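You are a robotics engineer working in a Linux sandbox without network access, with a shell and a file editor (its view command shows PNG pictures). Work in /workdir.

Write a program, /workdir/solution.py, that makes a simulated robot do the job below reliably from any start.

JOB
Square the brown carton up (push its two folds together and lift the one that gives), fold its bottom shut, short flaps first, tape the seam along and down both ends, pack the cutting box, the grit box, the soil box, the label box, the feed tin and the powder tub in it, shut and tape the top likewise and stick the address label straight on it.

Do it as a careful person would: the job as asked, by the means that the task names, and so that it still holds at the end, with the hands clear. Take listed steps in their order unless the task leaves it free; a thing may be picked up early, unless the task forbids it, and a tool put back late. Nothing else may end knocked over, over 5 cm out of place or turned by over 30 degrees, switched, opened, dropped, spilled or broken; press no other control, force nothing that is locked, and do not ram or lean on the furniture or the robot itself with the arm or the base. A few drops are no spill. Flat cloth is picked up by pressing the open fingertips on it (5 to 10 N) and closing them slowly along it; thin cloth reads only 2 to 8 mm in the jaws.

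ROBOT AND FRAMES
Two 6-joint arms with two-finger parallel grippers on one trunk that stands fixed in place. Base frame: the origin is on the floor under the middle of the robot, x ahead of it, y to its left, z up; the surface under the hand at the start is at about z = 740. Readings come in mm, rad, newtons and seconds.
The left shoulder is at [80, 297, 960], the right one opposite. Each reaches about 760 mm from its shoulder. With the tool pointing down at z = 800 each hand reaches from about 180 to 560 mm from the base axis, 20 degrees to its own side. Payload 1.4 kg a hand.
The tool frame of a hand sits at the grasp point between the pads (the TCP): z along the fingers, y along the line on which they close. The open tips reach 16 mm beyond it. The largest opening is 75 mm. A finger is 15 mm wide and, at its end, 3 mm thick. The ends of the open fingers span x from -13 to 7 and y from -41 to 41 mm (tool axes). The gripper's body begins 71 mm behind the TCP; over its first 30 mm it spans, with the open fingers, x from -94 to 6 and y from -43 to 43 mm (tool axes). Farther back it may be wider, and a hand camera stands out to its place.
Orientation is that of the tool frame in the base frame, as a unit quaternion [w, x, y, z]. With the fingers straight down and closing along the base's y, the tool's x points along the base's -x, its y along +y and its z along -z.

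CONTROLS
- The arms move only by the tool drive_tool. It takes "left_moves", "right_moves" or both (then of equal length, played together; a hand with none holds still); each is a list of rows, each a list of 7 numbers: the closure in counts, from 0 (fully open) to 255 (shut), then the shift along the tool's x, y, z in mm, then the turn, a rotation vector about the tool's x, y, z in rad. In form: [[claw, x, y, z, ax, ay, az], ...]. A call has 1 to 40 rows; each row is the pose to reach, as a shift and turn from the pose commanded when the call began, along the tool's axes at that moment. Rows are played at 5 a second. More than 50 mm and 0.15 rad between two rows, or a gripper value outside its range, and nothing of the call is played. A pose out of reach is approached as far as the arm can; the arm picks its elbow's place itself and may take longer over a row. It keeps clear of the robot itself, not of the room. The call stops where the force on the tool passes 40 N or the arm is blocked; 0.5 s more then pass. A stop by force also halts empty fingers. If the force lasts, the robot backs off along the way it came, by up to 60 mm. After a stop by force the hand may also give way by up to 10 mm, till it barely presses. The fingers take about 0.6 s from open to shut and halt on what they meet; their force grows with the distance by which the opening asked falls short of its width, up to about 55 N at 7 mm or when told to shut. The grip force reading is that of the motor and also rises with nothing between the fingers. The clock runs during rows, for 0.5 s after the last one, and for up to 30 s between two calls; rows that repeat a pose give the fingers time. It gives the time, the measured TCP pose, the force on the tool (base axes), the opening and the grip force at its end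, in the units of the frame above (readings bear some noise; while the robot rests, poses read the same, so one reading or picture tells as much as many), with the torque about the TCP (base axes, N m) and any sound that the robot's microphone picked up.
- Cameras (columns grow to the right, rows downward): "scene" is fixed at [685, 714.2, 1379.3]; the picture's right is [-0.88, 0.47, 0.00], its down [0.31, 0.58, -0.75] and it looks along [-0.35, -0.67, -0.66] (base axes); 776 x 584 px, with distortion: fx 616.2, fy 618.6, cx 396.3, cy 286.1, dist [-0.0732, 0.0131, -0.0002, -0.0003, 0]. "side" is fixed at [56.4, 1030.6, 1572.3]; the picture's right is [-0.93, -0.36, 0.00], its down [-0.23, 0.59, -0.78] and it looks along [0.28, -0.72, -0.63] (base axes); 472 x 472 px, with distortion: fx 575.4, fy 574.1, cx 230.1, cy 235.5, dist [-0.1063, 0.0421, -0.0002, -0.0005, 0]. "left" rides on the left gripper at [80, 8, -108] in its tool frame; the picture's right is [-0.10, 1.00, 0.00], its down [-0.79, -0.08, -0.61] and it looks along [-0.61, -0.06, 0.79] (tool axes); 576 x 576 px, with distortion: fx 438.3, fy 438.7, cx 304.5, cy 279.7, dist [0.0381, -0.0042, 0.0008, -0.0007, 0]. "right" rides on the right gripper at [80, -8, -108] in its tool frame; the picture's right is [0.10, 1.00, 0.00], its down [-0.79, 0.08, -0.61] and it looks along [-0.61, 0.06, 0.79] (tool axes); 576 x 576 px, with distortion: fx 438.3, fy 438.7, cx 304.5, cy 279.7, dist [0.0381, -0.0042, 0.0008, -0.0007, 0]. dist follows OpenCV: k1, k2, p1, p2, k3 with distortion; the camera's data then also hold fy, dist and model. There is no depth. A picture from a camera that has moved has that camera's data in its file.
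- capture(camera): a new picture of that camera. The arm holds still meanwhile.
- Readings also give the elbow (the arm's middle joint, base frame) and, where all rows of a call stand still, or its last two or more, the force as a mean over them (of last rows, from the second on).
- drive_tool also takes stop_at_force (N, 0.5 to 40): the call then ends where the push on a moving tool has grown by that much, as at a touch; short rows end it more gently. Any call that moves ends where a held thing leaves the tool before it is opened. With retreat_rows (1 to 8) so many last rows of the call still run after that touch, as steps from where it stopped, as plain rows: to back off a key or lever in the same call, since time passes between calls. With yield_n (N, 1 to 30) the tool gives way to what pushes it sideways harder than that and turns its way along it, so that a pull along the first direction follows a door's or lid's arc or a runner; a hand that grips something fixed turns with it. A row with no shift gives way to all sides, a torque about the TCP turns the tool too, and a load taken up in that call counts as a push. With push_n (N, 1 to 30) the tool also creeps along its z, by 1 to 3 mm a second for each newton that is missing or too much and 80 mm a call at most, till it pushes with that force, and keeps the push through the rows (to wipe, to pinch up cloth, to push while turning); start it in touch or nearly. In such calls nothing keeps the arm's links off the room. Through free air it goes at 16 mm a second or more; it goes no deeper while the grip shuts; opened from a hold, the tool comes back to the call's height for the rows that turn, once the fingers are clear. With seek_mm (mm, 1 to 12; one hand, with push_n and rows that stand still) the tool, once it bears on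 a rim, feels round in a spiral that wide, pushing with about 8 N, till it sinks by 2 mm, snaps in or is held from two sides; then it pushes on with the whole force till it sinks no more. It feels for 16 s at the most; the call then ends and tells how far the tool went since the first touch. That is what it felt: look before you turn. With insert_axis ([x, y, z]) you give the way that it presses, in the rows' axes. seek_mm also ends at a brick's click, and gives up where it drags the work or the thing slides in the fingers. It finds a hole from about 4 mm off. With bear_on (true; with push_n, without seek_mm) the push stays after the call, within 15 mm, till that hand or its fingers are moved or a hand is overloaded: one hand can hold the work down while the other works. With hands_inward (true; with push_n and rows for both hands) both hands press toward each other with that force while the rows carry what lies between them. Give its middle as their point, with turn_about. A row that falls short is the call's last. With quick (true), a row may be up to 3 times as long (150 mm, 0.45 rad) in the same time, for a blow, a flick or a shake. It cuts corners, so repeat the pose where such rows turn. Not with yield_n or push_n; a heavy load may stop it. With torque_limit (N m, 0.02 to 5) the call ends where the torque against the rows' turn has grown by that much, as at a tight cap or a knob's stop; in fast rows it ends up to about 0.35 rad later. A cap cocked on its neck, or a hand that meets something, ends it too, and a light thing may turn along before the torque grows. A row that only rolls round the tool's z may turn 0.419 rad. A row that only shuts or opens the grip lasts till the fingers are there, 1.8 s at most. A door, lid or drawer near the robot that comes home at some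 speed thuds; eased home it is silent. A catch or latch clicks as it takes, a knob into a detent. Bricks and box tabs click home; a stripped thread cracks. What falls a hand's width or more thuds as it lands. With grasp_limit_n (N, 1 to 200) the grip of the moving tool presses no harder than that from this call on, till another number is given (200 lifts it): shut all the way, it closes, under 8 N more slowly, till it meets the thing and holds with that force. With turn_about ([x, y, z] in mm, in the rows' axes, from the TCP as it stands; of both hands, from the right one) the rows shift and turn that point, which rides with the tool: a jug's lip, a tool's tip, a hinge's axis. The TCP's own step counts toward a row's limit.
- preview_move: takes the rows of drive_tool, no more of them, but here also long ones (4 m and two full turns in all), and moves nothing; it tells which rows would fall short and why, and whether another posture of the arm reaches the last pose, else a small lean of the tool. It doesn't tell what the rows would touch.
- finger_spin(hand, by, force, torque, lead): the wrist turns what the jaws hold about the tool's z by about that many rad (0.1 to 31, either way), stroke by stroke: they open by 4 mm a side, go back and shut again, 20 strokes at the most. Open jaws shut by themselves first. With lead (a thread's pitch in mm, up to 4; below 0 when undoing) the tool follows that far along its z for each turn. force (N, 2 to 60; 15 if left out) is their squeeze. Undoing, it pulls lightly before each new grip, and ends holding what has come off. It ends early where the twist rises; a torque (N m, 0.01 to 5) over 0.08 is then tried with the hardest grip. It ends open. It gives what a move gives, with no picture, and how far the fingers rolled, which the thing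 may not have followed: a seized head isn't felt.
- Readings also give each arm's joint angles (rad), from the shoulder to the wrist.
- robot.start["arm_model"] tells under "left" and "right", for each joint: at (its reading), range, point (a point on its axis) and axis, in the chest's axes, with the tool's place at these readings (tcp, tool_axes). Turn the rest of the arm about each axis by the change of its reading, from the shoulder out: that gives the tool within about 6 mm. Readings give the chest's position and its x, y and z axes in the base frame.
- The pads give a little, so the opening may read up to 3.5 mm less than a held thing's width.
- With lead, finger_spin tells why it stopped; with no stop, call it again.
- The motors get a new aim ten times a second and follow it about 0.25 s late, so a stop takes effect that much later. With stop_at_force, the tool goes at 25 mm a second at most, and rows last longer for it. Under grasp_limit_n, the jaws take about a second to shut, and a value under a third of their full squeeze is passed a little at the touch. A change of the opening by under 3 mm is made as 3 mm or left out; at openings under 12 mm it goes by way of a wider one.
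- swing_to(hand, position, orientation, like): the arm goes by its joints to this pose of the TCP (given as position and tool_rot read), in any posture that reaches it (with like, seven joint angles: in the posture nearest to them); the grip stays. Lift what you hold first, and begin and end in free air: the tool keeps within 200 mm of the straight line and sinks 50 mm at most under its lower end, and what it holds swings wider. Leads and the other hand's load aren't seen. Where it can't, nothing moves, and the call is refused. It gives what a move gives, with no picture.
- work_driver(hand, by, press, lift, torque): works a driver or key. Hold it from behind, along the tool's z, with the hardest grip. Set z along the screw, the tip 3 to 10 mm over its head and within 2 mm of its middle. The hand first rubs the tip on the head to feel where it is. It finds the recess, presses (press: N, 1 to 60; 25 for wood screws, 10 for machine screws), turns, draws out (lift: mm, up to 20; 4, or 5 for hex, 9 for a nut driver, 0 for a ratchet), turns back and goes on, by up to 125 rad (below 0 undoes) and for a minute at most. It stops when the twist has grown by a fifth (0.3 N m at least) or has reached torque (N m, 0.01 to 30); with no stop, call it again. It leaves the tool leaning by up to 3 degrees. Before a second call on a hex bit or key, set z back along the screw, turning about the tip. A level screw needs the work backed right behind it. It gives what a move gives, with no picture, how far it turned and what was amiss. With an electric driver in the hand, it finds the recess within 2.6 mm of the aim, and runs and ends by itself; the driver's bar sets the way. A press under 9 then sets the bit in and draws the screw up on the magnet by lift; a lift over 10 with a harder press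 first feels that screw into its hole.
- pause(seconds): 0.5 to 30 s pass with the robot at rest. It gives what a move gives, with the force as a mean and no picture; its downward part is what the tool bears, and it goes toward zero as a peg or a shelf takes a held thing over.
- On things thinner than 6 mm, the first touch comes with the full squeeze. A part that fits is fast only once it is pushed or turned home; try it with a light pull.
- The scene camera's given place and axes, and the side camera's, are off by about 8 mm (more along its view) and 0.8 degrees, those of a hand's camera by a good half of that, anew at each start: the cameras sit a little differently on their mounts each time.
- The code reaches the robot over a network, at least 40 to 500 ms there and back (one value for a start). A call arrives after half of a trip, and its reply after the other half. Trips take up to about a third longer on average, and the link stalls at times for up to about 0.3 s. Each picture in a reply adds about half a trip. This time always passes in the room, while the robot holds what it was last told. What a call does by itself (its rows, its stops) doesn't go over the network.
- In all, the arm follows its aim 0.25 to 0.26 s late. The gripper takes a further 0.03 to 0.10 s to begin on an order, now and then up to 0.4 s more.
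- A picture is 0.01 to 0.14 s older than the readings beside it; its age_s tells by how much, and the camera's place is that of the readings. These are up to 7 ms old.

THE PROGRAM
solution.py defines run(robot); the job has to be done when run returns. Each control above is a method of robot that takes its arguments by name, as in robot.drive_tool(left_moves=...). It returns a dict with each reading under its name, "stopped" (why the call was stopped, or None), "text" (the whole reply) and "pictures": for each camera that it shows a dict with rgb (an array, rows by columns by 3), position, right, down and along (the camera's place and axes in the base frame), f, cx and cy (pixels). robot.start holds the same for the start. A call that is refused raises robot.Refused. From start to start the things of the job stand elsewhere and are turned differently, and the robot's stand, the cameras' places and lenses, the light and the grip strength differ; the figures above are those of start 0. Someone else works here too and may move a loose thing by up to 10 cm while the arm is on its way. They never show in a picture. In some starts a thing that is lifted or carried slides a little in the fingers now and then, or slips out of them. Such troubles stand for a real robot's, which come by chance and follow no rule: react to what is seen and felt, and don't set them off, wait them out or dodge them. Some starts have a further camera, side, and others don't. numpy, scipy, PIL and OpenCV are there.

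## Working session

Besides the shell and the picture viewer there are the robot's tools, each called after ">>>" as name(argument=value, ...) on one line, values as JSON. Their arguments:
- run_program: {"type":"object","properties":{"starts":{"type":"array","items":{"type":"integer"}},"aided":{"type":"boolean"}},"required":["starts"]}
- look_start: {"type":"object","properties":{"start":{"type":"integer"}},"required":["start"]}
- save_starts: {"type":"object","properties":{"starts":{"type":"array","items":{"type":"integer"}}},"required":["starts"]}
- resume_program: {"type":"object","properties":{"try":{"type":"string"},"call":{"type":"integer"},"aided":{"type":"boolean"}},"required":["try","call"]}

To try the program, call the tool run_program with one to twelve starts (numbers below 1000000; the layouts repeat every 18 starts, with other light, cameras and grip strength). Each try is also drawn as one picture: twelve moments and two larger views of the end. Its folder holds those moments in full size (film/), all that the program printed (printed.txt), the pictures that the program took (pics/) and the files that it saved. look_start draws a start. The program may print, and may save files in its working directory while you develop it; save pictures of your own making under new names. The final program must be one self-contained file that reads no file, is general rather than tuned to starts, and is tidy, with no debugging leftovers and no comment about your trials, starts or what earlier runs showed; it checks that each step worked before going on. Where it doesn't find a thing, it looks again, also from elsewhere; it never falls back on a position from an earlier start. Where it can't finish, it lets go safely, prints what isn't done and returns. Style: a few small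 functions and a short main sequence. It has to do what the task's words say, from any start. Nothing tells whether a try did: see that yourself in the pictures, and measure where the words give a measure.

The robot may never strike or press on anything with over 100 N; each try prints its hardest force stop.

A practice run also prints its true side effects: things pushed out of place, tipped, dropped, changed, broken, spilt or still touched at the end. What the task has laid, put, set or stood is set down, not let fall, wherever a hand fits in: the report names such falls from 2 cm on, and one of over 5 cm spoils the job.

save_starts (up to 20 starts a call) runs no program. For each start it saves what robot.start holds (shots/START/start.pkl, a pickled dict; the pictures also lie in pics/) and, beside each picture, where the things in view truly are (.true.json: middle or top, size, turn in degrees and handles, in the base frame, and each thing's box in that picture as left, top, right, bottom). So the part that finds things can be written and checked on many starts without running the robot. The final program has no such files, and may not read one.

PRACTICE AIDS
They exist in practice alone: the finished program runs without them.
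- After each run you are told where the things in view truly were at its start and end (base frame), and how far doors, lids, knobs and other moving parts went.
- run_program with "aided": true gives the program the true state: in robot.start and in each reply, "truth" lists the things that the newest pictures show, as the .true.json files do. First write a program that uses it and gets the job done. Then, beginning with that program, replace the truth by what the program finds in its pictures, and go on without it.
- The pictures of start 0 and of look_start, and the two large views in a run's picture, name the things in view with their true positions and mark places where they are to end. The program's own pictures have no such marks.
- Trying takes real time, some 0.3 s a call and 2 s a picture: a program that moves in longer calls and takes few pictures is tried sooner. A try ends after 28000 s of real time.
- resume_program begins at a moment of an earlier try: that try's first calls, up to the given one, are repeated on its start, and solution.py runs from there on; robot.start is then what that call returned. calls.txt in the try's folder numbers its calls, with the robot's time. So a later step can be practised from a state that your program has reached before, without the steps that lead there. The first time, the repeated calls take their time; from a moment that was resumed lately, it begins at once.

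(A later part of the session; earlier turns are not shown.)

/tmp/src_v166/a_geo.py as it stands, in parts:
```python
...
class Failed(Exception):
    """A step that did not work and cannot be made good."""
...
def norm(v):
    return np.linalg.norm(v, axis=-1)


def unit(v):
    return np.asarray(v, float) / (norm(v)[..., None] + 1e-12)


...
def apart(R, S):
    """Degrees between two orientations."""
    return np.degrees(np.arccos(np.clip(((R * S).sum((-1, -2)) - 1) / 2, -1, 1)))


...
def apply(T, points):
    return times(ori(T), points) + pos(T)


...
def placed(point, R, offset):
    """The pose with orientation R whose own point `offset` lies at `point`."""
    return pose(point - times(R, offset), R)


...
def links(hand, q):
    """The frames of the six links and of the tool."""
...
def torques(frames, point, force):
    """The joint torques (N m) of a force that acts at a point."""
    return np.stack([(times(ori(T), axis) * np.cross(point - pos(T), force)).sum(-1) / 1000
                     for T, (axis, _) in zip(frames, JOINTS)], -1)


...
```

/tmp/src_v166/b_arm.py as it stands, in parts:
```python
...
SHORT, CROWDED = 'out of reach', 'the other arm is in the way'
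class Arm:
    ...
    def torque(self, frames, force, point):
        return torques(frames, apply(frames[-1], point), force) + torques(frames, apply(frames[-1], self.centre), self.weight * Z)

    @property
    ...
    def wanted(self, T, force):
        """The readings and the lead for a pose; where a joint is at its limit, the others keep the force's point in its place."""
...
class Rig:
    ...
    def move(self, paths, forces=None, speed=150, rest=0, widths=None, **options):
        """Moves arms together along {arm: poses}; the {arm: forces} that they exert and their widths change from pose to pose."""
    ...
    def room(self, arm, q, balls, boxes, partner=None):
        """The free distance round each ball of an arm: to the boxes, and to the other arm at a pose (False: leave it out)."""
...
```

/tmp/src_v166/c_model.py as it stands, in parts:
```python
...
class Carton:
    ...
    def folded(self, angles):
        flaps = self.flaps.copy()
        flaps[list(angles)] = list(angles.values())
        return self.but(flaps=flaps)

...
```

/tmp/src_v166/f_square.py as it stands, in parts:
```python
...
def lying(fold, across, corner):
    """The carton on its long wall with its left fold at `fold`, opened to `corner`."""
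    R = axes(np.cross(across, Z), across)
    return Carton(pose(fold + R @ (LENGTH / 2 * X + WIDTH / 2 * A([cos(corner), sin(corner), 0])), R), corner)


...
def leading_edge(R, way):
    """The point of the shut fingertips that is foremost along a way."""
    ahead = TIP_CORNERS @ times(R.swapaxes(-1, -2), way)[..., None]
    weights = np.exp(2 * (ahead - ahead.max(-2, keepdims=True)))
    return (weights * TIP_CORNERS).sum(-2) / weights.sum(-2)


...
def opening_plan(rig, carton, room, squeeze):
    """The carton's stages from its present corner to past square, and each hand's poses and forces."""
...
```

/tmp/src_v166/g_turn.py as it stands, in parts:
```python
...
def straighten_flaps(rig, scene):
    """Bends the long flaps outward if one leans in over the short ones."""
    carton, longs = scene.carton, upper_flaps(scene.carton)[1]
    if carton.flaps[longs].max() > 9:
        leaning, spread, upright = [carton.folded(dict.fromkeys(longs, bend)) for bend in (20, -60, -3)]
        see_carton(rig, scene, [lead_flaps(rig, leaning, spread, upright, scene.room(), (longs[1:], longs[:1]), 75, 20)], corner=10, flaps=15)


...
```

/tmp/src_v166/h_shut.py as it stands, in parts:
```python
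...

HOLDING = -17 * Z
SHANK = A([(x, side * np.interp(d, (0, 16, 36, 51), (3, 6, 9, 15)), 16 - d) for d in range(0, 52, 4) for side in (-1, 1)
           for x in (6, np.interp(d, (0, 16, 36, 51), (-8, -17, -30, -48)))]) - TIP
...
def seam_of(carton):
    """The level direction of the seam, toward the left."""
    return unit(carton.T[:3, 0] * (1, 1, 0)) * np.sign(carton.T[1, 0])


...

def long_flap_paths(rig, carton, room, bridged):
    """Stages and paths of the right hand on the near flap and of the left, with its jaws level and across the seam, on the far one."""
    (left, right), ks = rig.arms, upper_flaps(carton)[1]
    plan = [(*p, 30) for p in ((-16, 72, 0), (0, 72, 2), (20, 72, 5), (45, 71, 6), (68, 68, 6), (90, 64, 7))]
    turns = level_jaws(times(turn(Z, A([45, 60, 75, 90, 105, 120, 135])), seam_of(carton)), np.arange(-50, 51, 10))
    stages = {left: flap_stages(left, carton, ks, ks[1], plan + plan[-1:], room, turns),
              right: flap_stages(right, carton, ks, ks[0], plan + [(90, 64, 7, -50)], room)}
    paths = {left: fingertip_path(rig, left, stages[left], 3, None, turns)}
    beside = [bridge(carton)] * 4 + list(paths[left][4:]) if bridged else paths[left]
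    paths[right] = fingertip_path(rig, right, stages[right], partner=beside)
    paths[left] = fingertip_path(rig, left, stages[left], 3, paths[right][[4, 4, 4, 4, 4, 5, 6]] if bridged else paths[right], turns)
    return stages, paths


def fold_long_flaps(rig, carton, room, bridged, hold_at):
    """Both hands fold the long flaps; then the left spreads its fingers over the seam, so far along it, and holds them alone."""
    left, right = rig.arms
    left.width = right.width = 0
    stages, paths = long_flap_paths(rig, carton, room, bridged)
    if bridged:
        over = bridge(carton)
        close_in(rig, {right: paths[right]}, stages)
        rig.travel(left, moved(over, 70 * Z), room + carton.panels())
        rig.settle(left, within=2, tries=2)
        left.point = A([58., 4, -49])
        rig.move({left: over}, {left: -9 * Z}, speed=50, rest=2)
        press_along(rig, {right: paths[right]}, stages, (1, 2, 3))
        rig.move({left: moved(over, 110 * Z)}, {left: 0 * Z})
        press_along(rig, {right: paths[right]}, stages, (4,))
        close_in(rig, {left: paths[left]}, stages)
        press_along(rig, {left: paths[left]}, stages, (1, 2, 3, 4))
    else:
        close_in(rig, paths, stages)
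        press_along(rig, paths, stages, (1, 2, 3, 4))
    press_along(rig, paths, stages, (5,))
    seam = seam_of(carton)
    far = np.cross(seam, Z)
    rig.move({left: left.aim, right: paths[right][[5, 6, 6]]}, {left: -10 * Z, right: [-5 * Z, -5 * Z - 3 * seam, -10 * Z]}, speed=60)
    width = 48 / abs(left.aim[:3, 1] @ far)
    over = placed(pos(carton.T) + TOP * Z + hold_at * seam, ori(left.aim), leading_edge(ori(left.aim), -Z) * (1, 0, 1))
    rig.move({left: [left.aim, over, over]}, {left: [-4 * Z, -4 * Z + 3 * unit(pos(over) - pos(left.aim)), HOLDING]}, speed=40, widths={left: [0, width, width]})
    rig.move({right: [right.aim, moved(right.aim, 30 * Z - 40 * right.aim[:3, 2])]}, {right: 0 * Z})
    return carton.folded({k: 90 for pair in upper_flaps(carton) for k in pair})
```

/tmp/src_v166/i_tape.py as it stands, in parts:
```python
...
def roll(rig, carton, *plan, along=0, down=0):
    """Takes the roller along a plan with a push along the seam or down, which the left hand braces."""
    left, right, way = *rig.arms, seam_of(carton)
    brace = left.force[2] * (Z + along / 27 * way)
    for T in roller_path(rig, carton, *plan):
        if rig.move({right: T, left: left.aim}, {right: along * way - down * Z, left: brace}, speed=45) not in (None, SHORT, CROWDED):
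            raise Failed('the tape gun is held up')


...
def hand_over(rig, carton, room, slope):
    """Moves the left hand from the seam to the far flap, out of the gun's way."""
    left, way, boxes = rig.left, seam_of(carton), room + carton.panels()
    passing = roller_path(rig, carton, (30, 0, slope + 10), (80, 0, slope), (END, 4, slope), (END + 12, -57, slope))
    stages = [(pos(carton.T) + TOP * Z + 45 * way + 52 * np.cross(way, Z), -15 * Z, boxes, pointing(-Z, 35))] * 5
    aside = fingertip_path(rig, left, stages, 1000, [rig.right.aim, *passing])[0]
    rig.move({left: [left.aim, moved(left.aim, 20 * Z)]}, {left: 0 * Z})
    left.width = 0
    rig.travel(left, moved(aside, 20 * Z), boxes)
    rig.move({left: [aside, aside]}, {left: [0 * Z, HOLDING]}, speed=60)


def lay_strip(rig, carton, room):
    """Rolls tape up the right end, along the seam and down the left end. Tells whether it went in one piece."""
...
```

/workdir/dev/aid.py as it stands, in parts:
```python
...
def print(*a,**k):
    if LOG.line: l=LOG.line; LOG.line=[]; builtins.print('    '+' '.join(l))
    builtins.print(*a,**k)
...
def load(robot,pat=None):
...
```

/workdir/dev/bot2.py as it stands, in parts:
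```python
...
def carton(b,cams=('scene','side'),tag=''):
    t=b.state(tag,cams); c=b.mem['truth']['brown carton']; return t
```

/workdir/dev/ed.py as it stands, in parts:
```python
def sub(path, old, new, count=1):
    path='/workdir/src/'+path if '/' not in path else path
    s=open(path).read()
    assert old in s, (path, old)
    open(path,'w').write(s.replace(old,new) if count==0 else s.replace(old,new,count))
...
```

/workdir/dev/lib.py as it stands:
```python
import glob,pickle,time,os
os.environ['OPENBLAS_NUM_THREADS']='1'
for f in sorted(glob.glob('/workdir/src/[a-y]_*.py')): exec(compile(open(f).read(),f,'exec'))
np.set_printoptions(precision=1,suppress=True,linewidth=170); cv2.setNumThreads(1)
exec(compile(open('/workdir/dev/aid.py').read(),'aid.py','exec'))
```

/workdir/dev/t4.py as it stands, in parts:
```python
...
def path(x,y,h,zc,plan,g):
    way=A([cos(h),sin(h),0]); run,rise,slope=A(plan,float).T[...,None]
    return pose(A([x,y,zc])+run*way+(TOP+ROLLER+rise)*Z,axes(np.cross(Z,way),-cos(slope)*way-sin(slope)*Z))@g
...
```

```bash
cd /workdir/dev; nproc; cat > /tmp/e.py <<'E'
from ed import *
sub('b_arm.py',"""        return torques(frames, apply(frames[-1], point), force) + torques(frames, apply(frames[-1], self.centre), self.weight * Z)
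""","""        \"\"\"The joint torques of a force and of what is held, less where a joint would give so far that it counts as blocked.\"\"\"
        torque = torques(frames, apply(frames[-1], point), force) + torques(frames, apply(frames[-1], self.centre), self.weight * Z)
        return torque / np.maximum(1, np.abs(torque / STIFFNESS).max(-1, keepdims=True) / .215)
""")
sub('g_turn.py',"""        leaning, spread, upright = [carton.folded(dict.fromkeys(longs, bend)) for bend in (20, -60, -3)]
""","""        leaning = carton.folded({k: max(20, carton.flaps[k] - 8) for k in longs})
        spread, upright = [carton.folded(dict.fromkeys(longs, bend)) for bend in (-60, -3)]
""")
E
PYTHONPATH=. python3 /tmp/e.py; cd ..; grep -n "SHORT" src/*.py; cat src/k_label.py; python3 - <<'E'
import sys; sys.path.insert(0,'/workdir/dev')
from lib import *
rig,scene,i=load(None,'05-7702_2_*')
c=lying(A([400,100,TABLE+CARD]),-Y,2.)
st,p,f=opening_plan(rig,c,[],27)
for a in rig.arms: print(np.degrees(a.wanted(p[a],f[a])[1]).round(0)[:4])
E
```

```text
2
src/b_arm.py:4:SHORT, CROWDED = 'out of reach', 'the other arm is in the way'
src/b_arm.py:162:                return CROWDED if 'other arm' in reply['text'] else SHORT
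src/h_shut.py:42:        stopped = rig.move(at_stage(paths, i), forces, speed=60) not in (None, SHORT, CROWDED)
src/i_tape.py:126:        if rig.move({right: T, left: left.aim}, {right: along * way - down * Z, left: brace}, speed=45) not in (None, SHORT, CROWDED):


# ---------------------------------------------------------------- the address label
# Its frame lies in its middle: x from the end that juts out of the feeder along its length, z up.

BITE = (13 - LABEL[0] / 2) * X
PICKING = A([(-35, 0, 0), (0, 0, 0), (0, 0, 8), (-12, 0, 30), (-40, 0, 60), (-70, 0, 90)], float)
LAYING = A([(10, 60, 14), (9, 38, 14), (2, 22, 22), (-3, 14, 26)], float)       # run, rise and the hand's pitch


def label_grip(pitch, slant):
    """The hand's pose in the label's frame, with one finger over and one under its free end."""
    return placed(BITE, turn(Z, slant) @ turn(Y, pitch) @ axes(X, Y), TIP)


def picking_path(rig, scene):
    """The hand's poses that pinch the label and draw it off the feeder, and their slant to it."""
    ways = A(list(itertools.product(range(20, 41, 3), range(-24, 25, 6))), float)
    label = scene.things[FEEDER].T @ LABEL_AT
    paths, body = label @ pose(PICKING)[:, None] @ label_grip(*ways.T), box(label @ pose((30, 0, -40)), (110, 120, 75))
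    costs = reach_costs(rig, rig.right, paths, scene.room(FEEDER) + [body], 30).max(0) + norm((ways - (25, 0)) / (8, 10)) ** 2
    note('cost', 'pick', costs.min(), ways[costs.argmin()])  # DEV
    return paths[:, costs.argmin()], ways[costs.argmin(), 1]


def label_place(frame):
    """Where the label belongs on a carton that stands at a level frame: along the middle of the far long flap."""
    return frame @ pose((FLAP / 2, 0, TABLE + HEIGHT + CARD), turn(Z, 90.))


def laying_path(place, slant):
    """The hand's poses that let the label's drooping end touch first and then lower the rest."""
    return place[..., None, :, :] @ pose(LAYING[:, :1] * X + LAYING[:, 1:2] * Z) @ label_grip(LAYING[:, 2], slant)


def labelling_spot(rig, scene):
    """A place for the carton that is clear of the hand at the feeder and handy for laying the label."""
    path, slant = picking_path(rig, scene)
    spots = A(list(itertools.product(range(340, 461, 15), range(-30, 121, 15), range(92, 114, 7))), float)
    frames, balls = flat_pose(spots - (0, 0, 90), 0), rig.right.balls(30)
    hand = apply(inv(frames)[:, None, None], ball_centres('right', joints('right', path)[0], balls))
    free = (clearance(hand, [box(pose(TABLE * Z), (180, 250, 210))], table=False) - balls[:, 4]).min((1, 2))
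    cost = reach_costs(rig, rig.right, laying_path(label_place(frames), slant), scene.room(), 0).max(1) + (np.maximum(0, 25 - free) / 6) ** 2
    cost += crowding(frames, rim(A([90, 160])), scene.room(), 25) + (np.maximum(0, 95 - scene.on_table(pos(frames))) / 8) ** 2
    cost += norm((spots - (390, 20, 100)) / (50, 60, 15)) ** 2
    note('cost', 'lay', cost.min(), spots[cost.argmin()])  # DEV
    return frames[cost.argmin()]


def take_label(rig, scene):
    arm = rig.right
    see_thing(rig, scene, FEEDER)
    path, slant = picking_path(rig, scene)
    arm.width, arm.point = 30, TIP
    rig.travel(arm, path[0], scene.boxes())
    rig.settle(arm)
    rig.move({arm: path[1]}, speed=40)
    rig.settle(arm, tries=2)
    rig.move({arm: path[2]}, widths={arm: 0}, rest=4)
    rig.move({arm: path[3:]}, speed=50)
    arm.load, arm.least = [(0, 0, 60, 40), (0, 0, 95, 40)], -9
    return slant


def label_in_hand(rig, scene, slant):
    """How the label lies in the fingers, against how it should."""
    due = rig.right.T @ inv(label_grip(0., slant))

    def finder(shots):
        numbers, quality = fit(shots, lambda n: [outline('white', due @ placed(BITE, turn(Y, n[:, 3]), BITE) @ flat_pose(n, 0), LABEL, 5)],
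                               (0, 0, 0, 11), (12, 20, 14, 14), (1, 1, 1, 1), (7, 4, 2.5, 1.6), (6, 12, 8, 8))
        note('label', numbers, quality, shots)  # DEV
        return Record(T=flat_pose(numbers, 0)) if quality > .2 else None
    return seek(rig, scene, 'address label', pos(due), finder, arms=[rig.left], distance=330).T


def dab(rig, arm, R, points, stay=False):
    """Presses the fingertips on each of the points."""
    path = placed(np.repeat(points, 3, 0) + np.tile([8, 0, 8], len(points))[:, None] * Z, R, TIP)
    forces = np.tile([0, -7, 0], len(points))[:, None] * Z
    rig.move({arm: path[:len(path) - stay]}, {arm: forces[:len(path) - stay]}, speed=60)


def stick_label(rig, scene, slant):
    """Lays the label down; the left hand presses it on while the right lets go."""
    left, right = rig.arms
    place, boxes = label_place(level_frame(scene.carton)), scene.boxes()
    rig.travel(right, laying_path(place, slant)[0], boxes, speed=120)
    rig.settle(right)
    path = laying_path(place @ inv(label_in_hand(rig, scene, slant)), slant)
    right.load = []
    for T in path:
        rig.move({right: T}, speed=30)
        rig.settle(right, tries=2)
    spots = apply(place, np.linspace(47, -47, 7)[:, None] * X)
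    turns = level_jaws(place[:3, 1], np.arange(-40, 41, 10))
    left.width, left.point = 38, TIP
    costs = sum(rig.strain(left, placed(p, turns, TIP), boxes, -7 * Z) for p in spots[[0, 3]]) + (angle(turns[:, :, 2], -Z) / 20) ** 2
    R = turns[costs.argmin()]
    rig.travel(left, placed(spots[0] + 25 * Z, R, TIP), boxes)
    dab(rig, left, R, spots[:4], stay=True)
    rig.move({right: path[-1]}, widths={right: 8}, rest=3)
    rig.move({right: moved(path[-1], A([-25 * place[:3, 0], 35 * Z - 60 * place[:3, 0]]))}, speed=30)
    park(rig, right, boxes)
    dab(rig, left, R, spots[3:])
    rig.move({left: moved(left.aim, 50 * Z)})


def label_carton(rig, scene):
    bring(rig, scene, 15)
    stick_label(rig, scene, take_label(rig, scene))
    place = label_place(level_frame(see_carton(rig, scene, shift=40)))

    def finder(shots):
        numbers, quality = fit(shots, lambda n: [outline('white', place @ flat_pose(n, 0), LABEL, 5)], (0, 0, 0), (60, 60, 45), (1, 1, 1))
        note('label', numbers, quality, shots)  # DEV
        return Record(shift=norm(numbers[:2]), turn=abs(numbers[2])) if quality > .2 else None
    off = seek(rig, scene, 'label on the carton', pos(place), finder, arms=[rig.left], distance=330)
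    if off.shift > 25 or off.turn > 6:
        print(f'The label sits {off.shift:.0f} mm and {off.turn:.0f} degrees off; it cannot be moved again.')


def put_gun_back(rig, scene):
    """Moves the carton over to where it is to be labelled and the gun to its own place."""
    now, scene.things[GUN].T = scene.things[GUN].T, scene.home
    scene.spot = labelling_spot(rig, scene)
    scene.things[GUN].T = now
    bring(rig, scene, 15)
    shift_gun(rig, scene, scene.home)
[[ -6.   1.  -1.  -5. -12.  -4.]
 [ -6.   1.  -1.  -5. -12.  -4.]
 [ -4.   1.  -0.  -4.  -5.  -2.]
 [ -3.   1.   0.  -2.  -3.  -1.]]
[[ 3.  0.  0.  1. 12.  3.]
 [ 3.  0.  0.  1. 12.  3.]
 [ 3.  0.  0.  1. 12.  3.]
 [ 3.  0.  0.  0. 10.  2.]]
```

```bash
cd /workdir; python3 - <<'E'
import sys; sys.path.insert(0,'/workdir/dev')
from lib import *
import lib
def torque(self,frames,force,point): return torques(frames, apply(frames[-1], point), force) + torques(frames, apply(frames[-1], self.centre), self.weight * Z)
Arm.torque=torque
rig,scene,i=load(None,'05-7702_2_*')
for y in (50,100):
  c=lying(A([400,y,TABLE+CARD]),-Y,2.)
  st,p,f=opening_plan(rig,c,[],27)
  for a in rig.arms:
    q,lead=a.wanted(p[a],f[a]); A0,B0=links(a.hand,q)[-1],links(a.hand,q+lead)[-1]
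    print(a.hand,np.degrees(lead).round(1)[0], norm(pos(A0)-pos(B0))[0], apart(ori(A0),ori(B0))[0])
E
grep -h "<1[0-9][0-9] stopped[^>]*blocked" /tmp/logs1*/* | cut -c1-200 | head -5
```

```text
left [ -6.4   0.6  -1.4  -5.  -10.6  -3.6] 73.15281578466701 15.453334669911468
right [ 6.7  0.9  1.6  7.4 26.6  6.3] 123.94326529112506 28.883010151655157
left [ -6.4   1.   -0.4  -2.2 -11.6  -3.6] 70.94567484335182 15.577126128019804
right [ 6.7  0.4  0.6  2.7 26.8  6.3] 118.71083535018302 27.445570245508836
    c139 tip:5 <149 stopped in row 12 (right hand): the arm was blocked> [ahead 2 13]
    c167 tip:5 <178 stopped in row 12 (right hand): the arm was blocked> [ahead 2 13]
```

```bash
cd /workdir/dev; cat > /tmp/e.py <<'E'
from ed import *
sub('b_arm.py',"""        \"\"\"The joint torques of a force and of what is held, less where a joint would give so far that it counts as blocked.\"\"\"
        torque = torques(frames, apply(frames[-1], point), force) + torques(frames, apply(frames[-1], self.centre), self.weight * Z)
        return torque / np.maximum(1, np.abs(torque / STIFFNESS).max(-1, keepdims=True) / .215)
""","""        return torques(frames, apply(frames[-1], point), force) + torques(frames, apply(frames[-1], self.centre), self.weight * Z)
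""")
E
PYTHONPATH=. python3 /tmp/e.py; cat > t25.py <<'E'
from lib import *
import lib
lib.note=lambda *a:None
fs=sorted(glob.glob('/workdir/dev/states/*_[48]_*.pkl'),key=os.path.getmtime)[-14:]
for f in fs:
    rig,scene,i=load(None,os.path.basename(f)[:-4]); left,right=rig.arms; carton=scene.carton; left.width=right.width=0; left.point=TIP
    stages,paths=long_flap_paths(rig,carton,scene.room(),bool(scene.packed))
    R=ori(paths[left][-1]); seam=seam_of(carton)
    over=placed(pos(carton.T)+TOP*Z+(65 if scene.packed else 15)*seam,R,leading_edge(R,-Z)*(1,0,1)); s=os.path.basename(f)[:14]
    for al in (0,5,8):
        q,lead=left.wanted(over,-17*(Z+al/27*seam)); a,b=links('left',q)[-1],links('left',q+lead)[-1]
        s+=f' | {norm(pos(a)-pos(b)):.0f}mm {apart(ori(a),ori(b)):.1f}'
    print(s)
E
python3 t25.py
```

```text
02--3814_8_480 | 105mm 21.2 | 85mm 16.7 | 73mm 14.3
05-7702_8_502_ | 58mm 8.3 | 47mm 2.7 | 44mm 1.0
03-5962_4_172_ | 114mm 22.7 | 99mm 18.5 | 91mm 16.2
00-6586_4_179_ | 114mm 22.8 | 99mm 18.6 | 90mm 16.3
07-7180_4_207_ | 111mm 22.5 | 97mm 18.3 | 88mm 16.0
17-5110_4_183_ | 107mm 21.7 | 93mm 17.5 | 85mm 15.2
05-7702_4_253_ | 115mm 22.5 | 100mm 18.3 | 91mm 16.0
06-6357_4_189_ | 101mm 20.7 | 86mm 16.5 | 78mm 14.2
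03-5962_8_536_ | 56mm 8.3 | 46mm 2.7 | 44mm 1.1
07-7180_8_536_ | 106mm 21.3 | 87mm 16.8 | 76mm 14.4
05-7702_8_576_ | 110mm 21.5 | 90mm 17.0 | 78mm 14.6
06-6357_8_504_ | 91mm 18.9 | 73mm 14.6 | 62mm 12.2
00-6586_8_618_ | 127mm 24.6 | 106mm 20.1 | 93mm 17.4
17-5110_8_694_ | 104mm 20.9 | 84mm 16.4 | 73mm 14.0
```

```bash
cd /workdir/dev; cat > /tmp/e.py <<'E'
from ed import *
sub('h_shut.py',"HOLDING = -17 * Z\n","")
sub('h_shut.py',"""def long_flap_paths(""","""def holding(arm, T, lean=0):
    \"\"\"The push that holds the carton down: 17 N, or less where the soft joints would give so far that the arm counts as blocked.\"\"\"
    force = -17 * (Z + lean)
    q, lead = arm.wanted(T, force)
    return force * min(1, 113 / norm(pos(links(arm.hand, q + lead)[-1]) - pos(links(arm.hand, q)[-1])))


def long_flap_paths(""")
sub('h_shut.py',"""    rig.move({left: [left.aim, over, over]}, {left: [-4 * Z, -4 * Z + 3 * unit(pos(over) - pos(left.aim)), HOLDING]}, speed=40, widths={left: [0, width, width]})
""","""    forces = [-4 * Z, -4 * Z + 3 * unit(pos(over) - pos(left.aim)), holding(left, over)]
    if rig.move({left: [left.aim, over, over]}, {left: forces}, speed=40, widths={left: [0, width, width]}) not in HARMLESS:
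        raise Failed('the left hand does not come to bear on the seam')
""")
sub('h_shut.py',"not in (None, SHORT, CROWDED)","not in HARMLESS")
sub('i_tape.py',"not in (None, SHORT, CROWDED)","not in HARMLESS")
sub('b_arm.py',"'the other arm is in the way'\n","'the other arm is in the way'\nHARMLESS = None, SHORT, CROWDED\n")
sub('i_tape.py',"    brace = left.force[2] * (Z + along / 27 * way)\n","    brace = holding(left, left.aim, along / 27 * way) * left.force.any()\n")
sub('i_tape.py',"[0 * Z, HOLDING]}, speed=60)\n\n\ndef lay_strip","[0 * Z, holding(left, aside)]}, speed=60)\n\n\ndef lay_strip")
sub('i_tape.py',"[0 * Z, HOLDING]}, speed=60)\n        whole","[0 * Z, holding(left, hold)]}, speed=60)\n        whole")
E
PYTHONPATH=. python3 /tmp/e.py; grep -n HOLDING ../src/*.py; printf 'from lib import *\ndef run(robot):\n    play(robot)\n' > exp.py; python3 -c "import lib"; cd ..; python3 dev/build.py; wc solution.py; cp dev/stub.py solution.py; rm -f dev/log* dev/looks/*; df -h /workdir | tail -1
```

```text
2392 lines
  2392  16419 122611 solution.py
/dev/vda        252G   13G   69G  16% /
```

>>> run_program(starts=[62,63,64,65,66,67], aided=true)

```text
start 62: the program ran to its end; ended at 1507 s after 739 calls; force stops 0; side effects: none; picture: runs/167_start62/film.png
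truly, at the start (base frame, mm): brown carton middle [486.0, -33.0, 742.0], turned -108.0 degrees; cutting box middle [404.0, 311.0, 760.0], turned 5.0 degrees; brown carton inside top [444.0, -19.0, 828.0], turned -108.0 degrees; grit box middle [399.0, 203.0, 759.0], turned -82.0 degrees; soil box middle [487.0, 405.0, 760.0], turned -9.0 degrees; label box middle [524.0, 255.0, 752.0], turned 12.0 degrees; feed tin middle [362.0, 410.0, 759.0], turned 39.0 degrees; powder tub middle [618.0, 302.0, 760.0], turned 150.0 degrees; address label middle [658.0, -227.0, 815.0], turned -101.0 degrees; brown carton back bottom flap middle [344.0, -165.0, 752.0], turned to 0.0 degrees (shut 90.0, open 0.0); brown carton front bottom flap middle [397.0, -4.0, 742.0], turned to 0.0 degrees (shut 90.0, open 0.0); brown carton left bottom flap middle [412.0, 28.0, 749.0], turned to 0.0 degrees (shut 90.0, open 0.0); brown carton back wall middle [433.0, -194.0, 752.0], turned to 178.0 degrees (shut 90.0, open 0.0); brown carton left wall middle [497.0, 0.0, 749.0], turned to 2.0 degrees (shut 90.0, open 0.0); brown carton back top flap middle [522.0, -224.0, 752.0], turned to 0.0 degrees (shut 90.0, open 0.0); brown carton front top flap middle [575.0, -62.0, 742.0], turned to 0.0 degrees (shut 90.0, open 0.0)
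truly, at the end (base frame, mm): brown carton middle [530.0, 67.0, 792.0], turned -84.0 degrees; address label middle [485.0, 64.0, 845.0], turned 5.0 degrees; brown carton left top flap middle [435.0, 138.0, 839.0], turned to 90.0 degrees (shut 90.0, open 0.0); brown carton left wall middle [432.0, 181.0, 792.0], turned to 91.0 degrees (shut 90.0, open 0.0); brown carton back top flap middle [400.0, 58.0, 843.0], turned to 89.9 degrees (shut 90.0, open 0.0); brown carton back wall middle [357.0, 53.0, 792.0], turned to 89.0 degrees (shut 90.0, open 0.0); brown carton front top flap middle [487.0, 63.0, 843.0], turned to 90.2 degrees (shut 90.0, open 0.0); brown carton right wall middle [455.0, -61.0, 792.0], turned to 91.0 degrees (shut 90.0, open 0.0); brown carton right top flap middle [452.0, -18.0, 839.0], turned to 90.0 degrees (shut 90.0, open 0.0)
truly, parts that move: brown carton back bottom flap turns from 90 (shut) to 0 (open) degrees: 0 at the start, -4.1 to 90.5 on the way, 90 at the end; brown carton front bottom flap turns from 90 (shut) to 0 (open) degrees: 0 at the start, -6.5 to 90.5 on the way, 90 at the end; brown carton left bottom flap turns from 90 (shut) to 0 (open) degrees: 0 at the start, 0 to 158 on the way, 89.7 at the end; brown carton back wall turns from 90 (shut) to 0 (open) degrees: 178 at the start, 45 to 178 on the way, 89 at the end; brown carton left wall turns from 90 (shut) to 0 (open) degrees: 2 at the start, 2 to 135 on the way, 91 at the end; brown carton back top flap turns from 90 (shut) to 0 (open) degrees: 0 at the start, 0 to 90.3 on the way, 89.9 at the end; brown carton front top flap turns from 90 (shut) to 0 (open) degrees: 0 at the start, 0 to 90.3 on the way, 90.2 at the end; brown carton right bottom flap turns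 from 90 (shut) to 0 (open) degrees: -0 at the start, -0 to 150.3 on the way, 89.7 at the end

start 63: the program ran to its end; ended at 1324 s after 698 calls; force stops 0; side effects: none; picture: runs/167_start63/film.png
truly, at the start (base frame, mm): brown carton middle [426.0, 5.0, 742.0], turned -95.0 degrees; cutting box middle [416.0, 270.0, 760.0], turned 87.0 degrees; brown carton inside top [381.0, 9.0, 828.0], turned -95.0 degrees; grit box middle [380.0, 394.0, 759.0], turned -21.0 degrees; soil box middle [521.0, 325.0, 760.0], turned -108.0 degrees; label box middle [645.0, 331.0, 752.0], turned 131.0 degrees; feed tin middle [634.0, 173.0, 759.0], turned -127.0 degrees; powder tub middle [761.0, 382.0, 760.0], turned 107.0 degrees; address label middle [736.0, -245.0, 815.0], turned -95.0 degrees; brown carton front bottom flap middle [332.0, 14.0, 742.0], turned to 0.0 degrees (shut 90.0, open 0.0); brown carton left bottom flap middle [339.0, 48.0, 749.0], turned to 0.0 degrees (shut 90.0, open 0.0); brown carton back bottom flap middle [317.0, -156.0, 752.0], turned to 0.0 degrees (shut 90.0, open 0.0); brown carton left wall middle [429.0, 40.0, 749.0], turned to 2.0 degrees (shut 90.0, open 0.0); brown carton right bottom flap middle [318.0, -191.0, 745.0], turned to -0.0 degrees (shut 90.0, open 0.0); brown carton back wall middle [411.0, -164.0, 752.0], turned to 178.0 degrees (shut 90.0, open 0.0); brown carton right wall middle [408.0, -199.0, 745.0], turned to 2.0 degrees (shut 90.0, open 0.0)
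truly, at the end (base frame, mm): brown carton middle [485.0, 22.0, 792.0], turned -82.0 degrees; address label middle [439.0, 18.0, 845.0], turned 8.0 degrees; brown carton left top flap middle [388.0, 88.0, 839.0], turned to 90.0 degrees (shut 90.0, open 0.0); brown carton left wall middle [382.0, 131.0, 792.0], turned to 90.1 degrees (shut 90.0, open 0.0); brown carton right top flap middle [410.0, -67.0, 839.0], turned to 90.0 degrees (shut 90.0, open 0.0); brown carton right wall middle [416.0, -110.0, 792.0], turned to 90.1 degrees (shut 90.0, open 0.0); brown carton back top flap middle [355.0, 5.0, 843.0], turned to 90.0 degrees (shut 90.0, open 0.0); green tape gun middle [516.0, -388.0, 769.0], turned 8.0 degrees; brown carton front top flap middle [442.0, 16.0, 843.0], turned to 90.3 degrees (shut 90.0, open 0.0); brown carton back wall middle [313.0, -1.0, 792.0], turned to 89.9 degrees (shut 90.0, open 0.0)
truly, parts that move: brown carton front bottom flap turns from 90 (shut) to 0 (open) degrees: 0 at the start, -7.3 to 90.6 on the way, 90 at the end; brown carton left bottom flap turns from 90 (shut) to 0 (open) degrees: 0 at the start, 0 to 158.1 on the way, 89.7 at the end; brown carton back bottom flap turns from 90 (shut) to 0 (open) degrees: 0 at the start, -4.8 to 90.5 on the way, 90 at the end; brown carton left wall turns from 90 (shut) to 0 (open) degrees: 2 at the start, 2 to 99.9 on the way, 90.1 at the end; brown carton right bottom flap turns from 90 (shut) to 0 (open) degrees: -0 at the start, -0 to 152.5 on the way, 89.7 at the end; brown carton back wall turns from 90 (shut) to 0 (open) degrees: 178 at the start, 45 to 178 on the way, 89.9 at the end; brown carton right wall turns from 90 (shut) to 0 (open) degrees: 2 at the start, 2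 to 135 on the way, 90.1 at the end; brown carton back top flap turns from 90 (shut) to 0 (open) degrees: 0 at the start, 0 to 90.3 on the way, 90 at the end

start 64: the program ran to its end; ended at 1677 s after 901 calls; force stops 0; side effects: none; picture: runs/167_start64/film.png
truly, at the start (base frame, mm): brown carton middle [451.0, -159.0, 742.0], turned -103.0 degrees; cutting box middle [323.0, 193.0, 760.0], turned 44.0 degrees; brown carton inside top [408.0, -149.0, 828.0], turned -103.0 degrees; grit box middle [359.0, 61.0, 759.0], turned 5.0 degrees; soil box middle [485.0, 51.0, 760.0], turned -71.0 degrees; label box middle [461.0, 162.0, 752.0], turned -23.0 degrees; feed tin middle [563.0, 178.0, 759.0], turned -150.0 degrees; powder tub middle [715.0, 197.0, 760.0], turned 168.0 degrees; address label middle [654.0, -393.0, 815.0], turned -88.0 degrees; brown carton left bottom flap middle [372.0, -105.0, 749.0], turned to 0.0 degrees (shut 90.0, open 0.0); brown carton front bottom flap middle [360.0, -138.0, 742.0], turned to 0.0 degrees (shut 90.0, open 0.0); brown carton left wall middle [459.0, -125.0, 749.0], turned to 2.0 degrees (shut 90.0, open 0.0); brown carton back bottom flap middle [322.0, -304.0, 752.0], turned to 0.0 degrees (shut 90.0, open 0.0); brown carton right bottom flap middle [318.0, -339.0, 745.0], turned to -0.0 degrees (shut 90.0, open 0.0); brown carton back wall middle [413.0, -325.0, 752.0], turned to 178.0 degrees (shut 90.0, open 0.0); brown carton left top flap middle [547.0, -145.0, 749.0], turned to 0.0 degrees (shut 90.0, open 0.0)
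truly, at the end (base frame, mm): brown carton middle [479.0, 23.0, 792.0], turned -84.0 degrees; address label middle [435.0, 22.0, 845.0], turned 5.0 degrees; brown carton left top flap middle [382.0, 95.0, 839.0], turned to 89.9 degrees (shut 90.0, open 0.0); brown carton left wall middle [379.0, 138.0, 792.0], turned to 91.7 degrees (shut 90.0, open 0.0); brown carton right top flap middle [402.0, -62.0, 839.0], turned to 89.9 degrees (shut 90.0, open 0.0); brown carton right wall middle [405.0, -105.0, 792.0], turned to 91.7 degrees (shut 90.0, open 0.0); brown carton back top flap middle [348.0, 14.0, 843.0], turned to 89.9 degrees (shut 90.0, open 0.0); brown carton back wall middle [305.0, 10.0, 792.0], turned to 88.3 degrees (shut 90.0, open 0.0); brown carton front top flap middle [436.0, 18.0, 843.0], turned to 90.2 degrees (shut 90.0, open 0.0); green tape gun middle [478.0, -565.0, 769.0], turned 6.0 degrees
truly, parts that move: brown carton left bottom flap turns from 90 (shut) to 0 (open) degrees: 0 at the start, 0 to 157.4 on the way, 89.7 at the end; brown carton front bottom flap turns from 90 (shut) to 0 (open) degrees: 0 at the start, -3.4 to 90.5 on the way, 90 at the end; brown carton left wall turns from 90 (shut) to 0 (open) degrees: 2 at the start, 2 to 101.5 on the way, 91.7 at the end; brown carton back bottom flap turns from 90 (shut) to 0 (open) degrees: 0 at the start, -2.3 to 90.5 on the way, 90 at the end; brown carton right bottom flap turns from 90 (shut) to 0 (open) degrees: -0 at the start, -0 to 153.1 on the way, 89.7 at the end; brown carton back wall turns from 90 (shut) to 0 (open) degrees: 178 at the start, 45 to 178 on the way, 88.3 at the end; brown carton left top flap turns from 90 (shut) to 0 (open) degrees: 0 at the start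, -2.7 to 125.3 on the way, 89.9 at the end; brown carton right wall turns from 90 (shut) to 0 (open) degrees: 2 at the start, 2 to 135 on the way, 91.7 at the end

start 65: the program ran to its end; ended at 1509 s after 769 calls; force stops 0; side effects: none; picture: runs/167_start65/film.png
truly, at the start (base frame, mm): brown carton middle [325.0, -35.0, 742.0], turned -90.0 degrees; cutting box middle [247.0, 220.0, 760.0], turned -163.0 degrees; brown carton inside top [280.0, -35.0, 828.0], turned -90.0 degrees; grit box middle [240.0, 356.0, 759.0], turned 156.0 degrees; soil box middle [411.0, 264.0, 760.0], turned -144.0 degrees; label box middle [292.0, 116.0, 752.0], turned 3.0 degrees; feed tin middle [518.0, 287.0, 759.0], turned -46.0 degrees; powder tub middle [197.0, 140.0, 760.0], turned 131.0 degrees; address label middle [550.0, -260.0, 815.0], turned -90.0 degrees; brown carton left bottom flap middle [235.0, 0.0, 749.0], turned to 0.0 degrees (shut 90.0, open 0.0); brown carton front bottom flap middle [231.0, -35.0, 742.0], turned to 0.0 degrees (shut 90.0, open 0.0); brown carton left wall middle [325.0, 0.0, 749.0], turned to 2.0 degrees (shut 90.0, open 0.0); brown carton back bottom flap middle [231.0, -205.0, 752.0], turned to 0.0 degrees (shut 90.0, open 0.0); brown carton back wall middle [325.0, -205.0, 752.0], turned to 178.0 degrees (shut 90.0, open 0.0); brown carton left top flap middle [415.0, 0.0, 749.0], turned to 0.0 degrees (shut 90.0, open 0.0); brown carton front top flap middle [419.0, -35.0, 742.0], turned to 0.0 degrees (shut 90.0, open 0.0)
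truly, at the end (base frame, mm): brown carton middle [477.0, 23.0, 792.0], turned -81.0 degrees; address label middle [434.0, 19.0, 845.0], turned 8.0 degrees; green tape gun middle [359.0, -460.0, 769.0], turned 11.0 degrees; brown carton left top flap middle [377.0, 90.0, 839.0], turned to 89.9 degrees (shut 90.0, open 0.0); brown carton left wall middle [372.0, 133.0, 792.0], turned to 92.0 degrees (shut 90.0, open 0.0); brown carton right top flap middle [405.0, -65.0, 839.0], turned to 89.9 degrees (shut 90.0, open 0.0); brown carton right wall middle [409.0, -108.0, 792.0], turned to 92.0 degrees (shut 90.0, open 0.0); brown carton back top flap middle [347.0, 9.0, 843.0], turned to 89.9 degrees (shut 90.0, open 0.0); brown carton front top flap middle [434.0, 17.0, 843.0], turned to 90.2 degrees (shut 90.0, open 0.0); brown carton back wall middle [305.0, 3.0, 792.0], turned to 88.0 degrees (shut 90.0, open 0.0); label feeder middle [576.0, -260.0, 777.0], turned -90.0 degrees
truly, parts that move: brown carton left bottom flap turns from 90 (shut) to 0 (open) degrees: 0 at the start, 0 to 153.1 on the way, 89.7 at the end; brown carton front bottom flap turns from 90 (shut) to 0 (open) degrees: 0 at the start, -6 to 90.4 on the way, 90 at the end; brown carton left wall turns from 90 (shut) to 0 (open) degrees: 2 at the start, 2 to 101.7 on the way, 92 at the end; brown carton back bottom flap turns from 90 (shut) to 0 (open) degrees: 0 at the start, -4.3 to 90.4 on the way, 90 at the end; brown carton back wall turns from 90 (shut) to 0 (open) degrees: 178 at the start, 45 to 178 on the way, 88 at the end; brown carton left top flap turns from 90 (shut) to 0 (open) degrees: 0 at the start, -7.7 to 115.5 on the way, 89.9 at the end; brown carton front top flap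 turns from 90 (shut) to 0 (open) degrees: 0 at the start, 0 to 90.3 on the way, 90.2 at the end; brown carton back top flap turns from 90 (shut) to 0 (open) degrees: 0 at the start, 0 to 90.3 on the way, 89.9 at the end

start 66: the program ran to its end; ended at 1673 s after 769 calls; force stops 1, the hardest at 40 N; side effects: none; picture: runs/167_start66/film.png
truly, at the start (base frame, mm): brown carton middle [425.0, -35.0, 742.0], turned -90.0 degrees; cutting box middle [314.0, 261.0, 760.0], turned -176.0 degrees; brown carton inside top [380.0, -35.0, 828.0], turned -90.0 degrees; grit box middle [474.0, 246.0, 759.0], turned 12.0 degrees; soil box middle [460.0, 351.0, 760.0], turned -116.0 degrees; label box middle [349.0, 157.0, 752.0], turned 29.0 degrees; feed tin middle [294.0, 351.0, 759.0], turned 139.0 degrees; powder tub middle [589.0, 201.0, 760.0], turned -7.0 degrees; address label middle [650.0, -260.0, 815.0], turned -90.0 degrees; brown carton front bottom flap middle [331.0, -35.0, 742.0], turned to 0.0 degrees (shut 90.0, open 0.0); brown carton left bottom flap middle [335.0, 0.0, 749.0], turned to 0.0 degrees (shut 90.0, open 0.0); brown carton back bottom flap middle [331.0, -205.0, 752.0], turned to 0.0 degrees (shut 90.0, open 0.0); brown carton left wall middle [425.0, 0.0, 749.0], turned to 2.0 degrees (shut 90.0, open 0.0); brown carton back wall middle [425.0, -205.0, 752.0], turned to 178.0 degrees (shut 90.0, open 0.0); brown carton right bottom flap middle [335.0, -240.0, 745.0], turned to -0.0 degrees (shut 90.0, open 0.0); brown carton right wall middle [425.0, -240.0, 745.0], turned to 2.0 degrees (shut 90.0, open 0.0)
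truly, at the end (base frame, mm): brown carton middle [483.0, 26.0, 792.0], turned -83.0 degrees; address label middle [440.0, 20.0, 845.0], turned 7.0 degrees; brown carton left top flap middle [387.0, 94.0, 839.0], turned to 89.9 degrees (shut 90.0, open 0.0); brown carton left wall middle [382.0, 137.0, 792.0], turned to 90.0 degrees (shut 90.0, open 0.0); brown carton right top flap middle [406.0, -62.0, 839.0], turned to 89.9 degrees (shut 90.0, open 0.0); brown carton right wall middle [411.0, -105.0, 792.0], turned to 90.0 degrees (shut 90.0, open 0.0); green tape gun middle [458.0, -461.0, 769.0], turned 11.0 degrees; brown carton back top flap middle [353.0, 11.0, 843.0], turned to 89.9 degrees (shut 90.0, open 0.0); brown carton front top flap middle [440.0, 21.0, 843.0], turned to 90.2 degrees (shut 90.0, open 0.0); brown carton back wall middle [310.0, 6.0, 792.0], turned to 90.0 degrees (shut 90.0, open 0.0)
truly, parts that move: brown carton front bottom flap turns from 90 (shut) to 0 (open) degrees: 0 at the start, -2 to 90.3 on the way, 90 at the end; brown carton left bottom flap turns from 90 (shut) to 0 (open) degrees: 0 at the start, 0 to 155.4 on the way, 89.7 at the end; brown carton back bottom flap turns from 90 (shut) to 0 (open) degrees: 0 at the start, -1.5 to 90.4 on the way, 90 at the end; brown carton left wall turns from 90 (shut) to 0 (open) degrees: 2 at the start, 2 to 100.4 on the way, 90 at the end; brown carton back wall turns from 90 (shut) to 0 (open) degrees: 178 at the start, 45 to 178 on the way, 90 at the end; brown carton right bottom flap turns from 90 (shut) to 0 (open) degrees: -0 at the start, -0 to 153.9 on the way, 89.7 at the end; brown carton right wall turns from 90 (shut) to 0 (open) degrees: 2 at the start, 2 to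 135 on the way, 90 at the end; brown carton back top flap turns from 90 (shut) to 0 (open) degrees: 0 at the start, -10 to 90.3 on the way, 89.9 at the end

start 67: the program ran to its end; ended at 1593 s after 902 calls; force stops 0; side effects: none; picture: runs/167_start67/film.png
truly, at the start (base frame, mm): brown carton middle [525.0, -135.0, 742.0], turned -90.0 degrees; cutting box middle [449.0, 236.0, 760.0], turned 109.0 degrees; brown carton inside top [480.0, -135.0, 828.0], turned -90.0 degrees; grit box middle [453.0, 90.0, 759.0], turned 177.0 degrees; soil box middle [636.0, 256.0, 760.0], turned 85.0 degrees; label box middle [370.0, 52.0, 752.0], turned -86.0 degrees; feed tin middle [598.0, 145.0, 759.0], turned -66.0 degrees; powder tub middle [729.0, 236.0, 760.0], turned 57.0 degrees; address label middle [750.0, -360.0, 815.0], turned -90.0 degrees; brown carton left bottom flap middle [435.0, -100.0, 749.0], turned to 0.0 degrees (shut 90.0, open 0.0); brown carton front bottom flap middle [431.0, -135.0, 742.0], turned to 0.0 degrees (shut 90.0, open 0.0); brown carton back bottom flap middle [431.0, -305.0, 752.0], turned to 0.0 degrees (shut 90.0, open 0.0); brown carton left wall middle [525.0, -100.0, 749.0], turned to 2.0 degrees (shut 90.0, open 0.0); brown carton right bottom flap middle [435.0, -340.0, 745.0], turned to -0.0 degrees (shut 90.0, open 0.0); brown carton back wall middle [525.0, -305.0, 752.0], turned to 178.0 degrees (shut 90.0, open 0.0); brown carton left top flap middle [615.0, -100.0, 749.0], turned to 0.0 degrees (shut 90.0, open 0.0)
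truly, at the end (base frame, mm): brown carton middle [548.0, 40.0, 792.0], turned -81.0 degrees; address label middle [499.0, 38.0, 846.0], turned 10.0 degrees; brown carton left top flap middle [449.0, 106.0, 839.0], turned to 89.9 degrees (shut 90.0, open 0.0); brown carton left wall middle [443.0, 149.0, 792.0], turned to 91.1 degrees (shut 90.0, open 0.0); brown carton back top flap middle [418.0, 24.0, 843.0], turned to 89.9 degrees (shut 90.0, open 0.0); brown carton right top flap middle [474.0, -49.0, 839.0], turned to 89.9 degrees (shut 90.0, open 0.0); brown carton right wall middle [480.0, -92.0, 792.0], turned to 91.1 degrees (shut 90.0, open 0.0); brown carton back wall middle [375.0, 17.0, 792.0], turned to 88.9 degrees (shut 90.0, open 0.0)
truly, parts that move: brown carton left bottom flap turns from 90 (shut) to 0 (open) degrees: 0 at the start, 0 to 157.9 on the way, 89.7 at the end; brown carton front bottom flap turns from 90 (shut) to 0 (open) degrees: 0 at the start, -3.3 to 90.4 on the way, 90 at the end; brown carton back bottom flap turns from 90 (shut) to 0 (open) degrees: 0 at the start, -2.5 to 90.4 on the way, 90 at the end; brown carton left wall turns from 90 (shut) to 0 (open) degrees: 2 at the start, 2 to 101.9 on the way, 91.1 at the end; brown carton right bottom flap turns from 90 (shut) to 0 (open) degrees: -0 at the start, -0 to 154.1 on the way, 89.7 at the end; brown carton back wall turns from 90 (shut) to 0 (open) degrees: 178 at the start, 45 to 178 on the way, 88.9 at the end; brown carton left top flap turns from 90 (shut) to 0 (open) degrees: 0 at the start, -1.5 to 126.3 on the way, 89.9 at the end; brown carton front top flap turns from 90 (shut) to 0 (open) degrees: 0 at the start, 0 to 90.3 on the way, 90.2 at the end
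```

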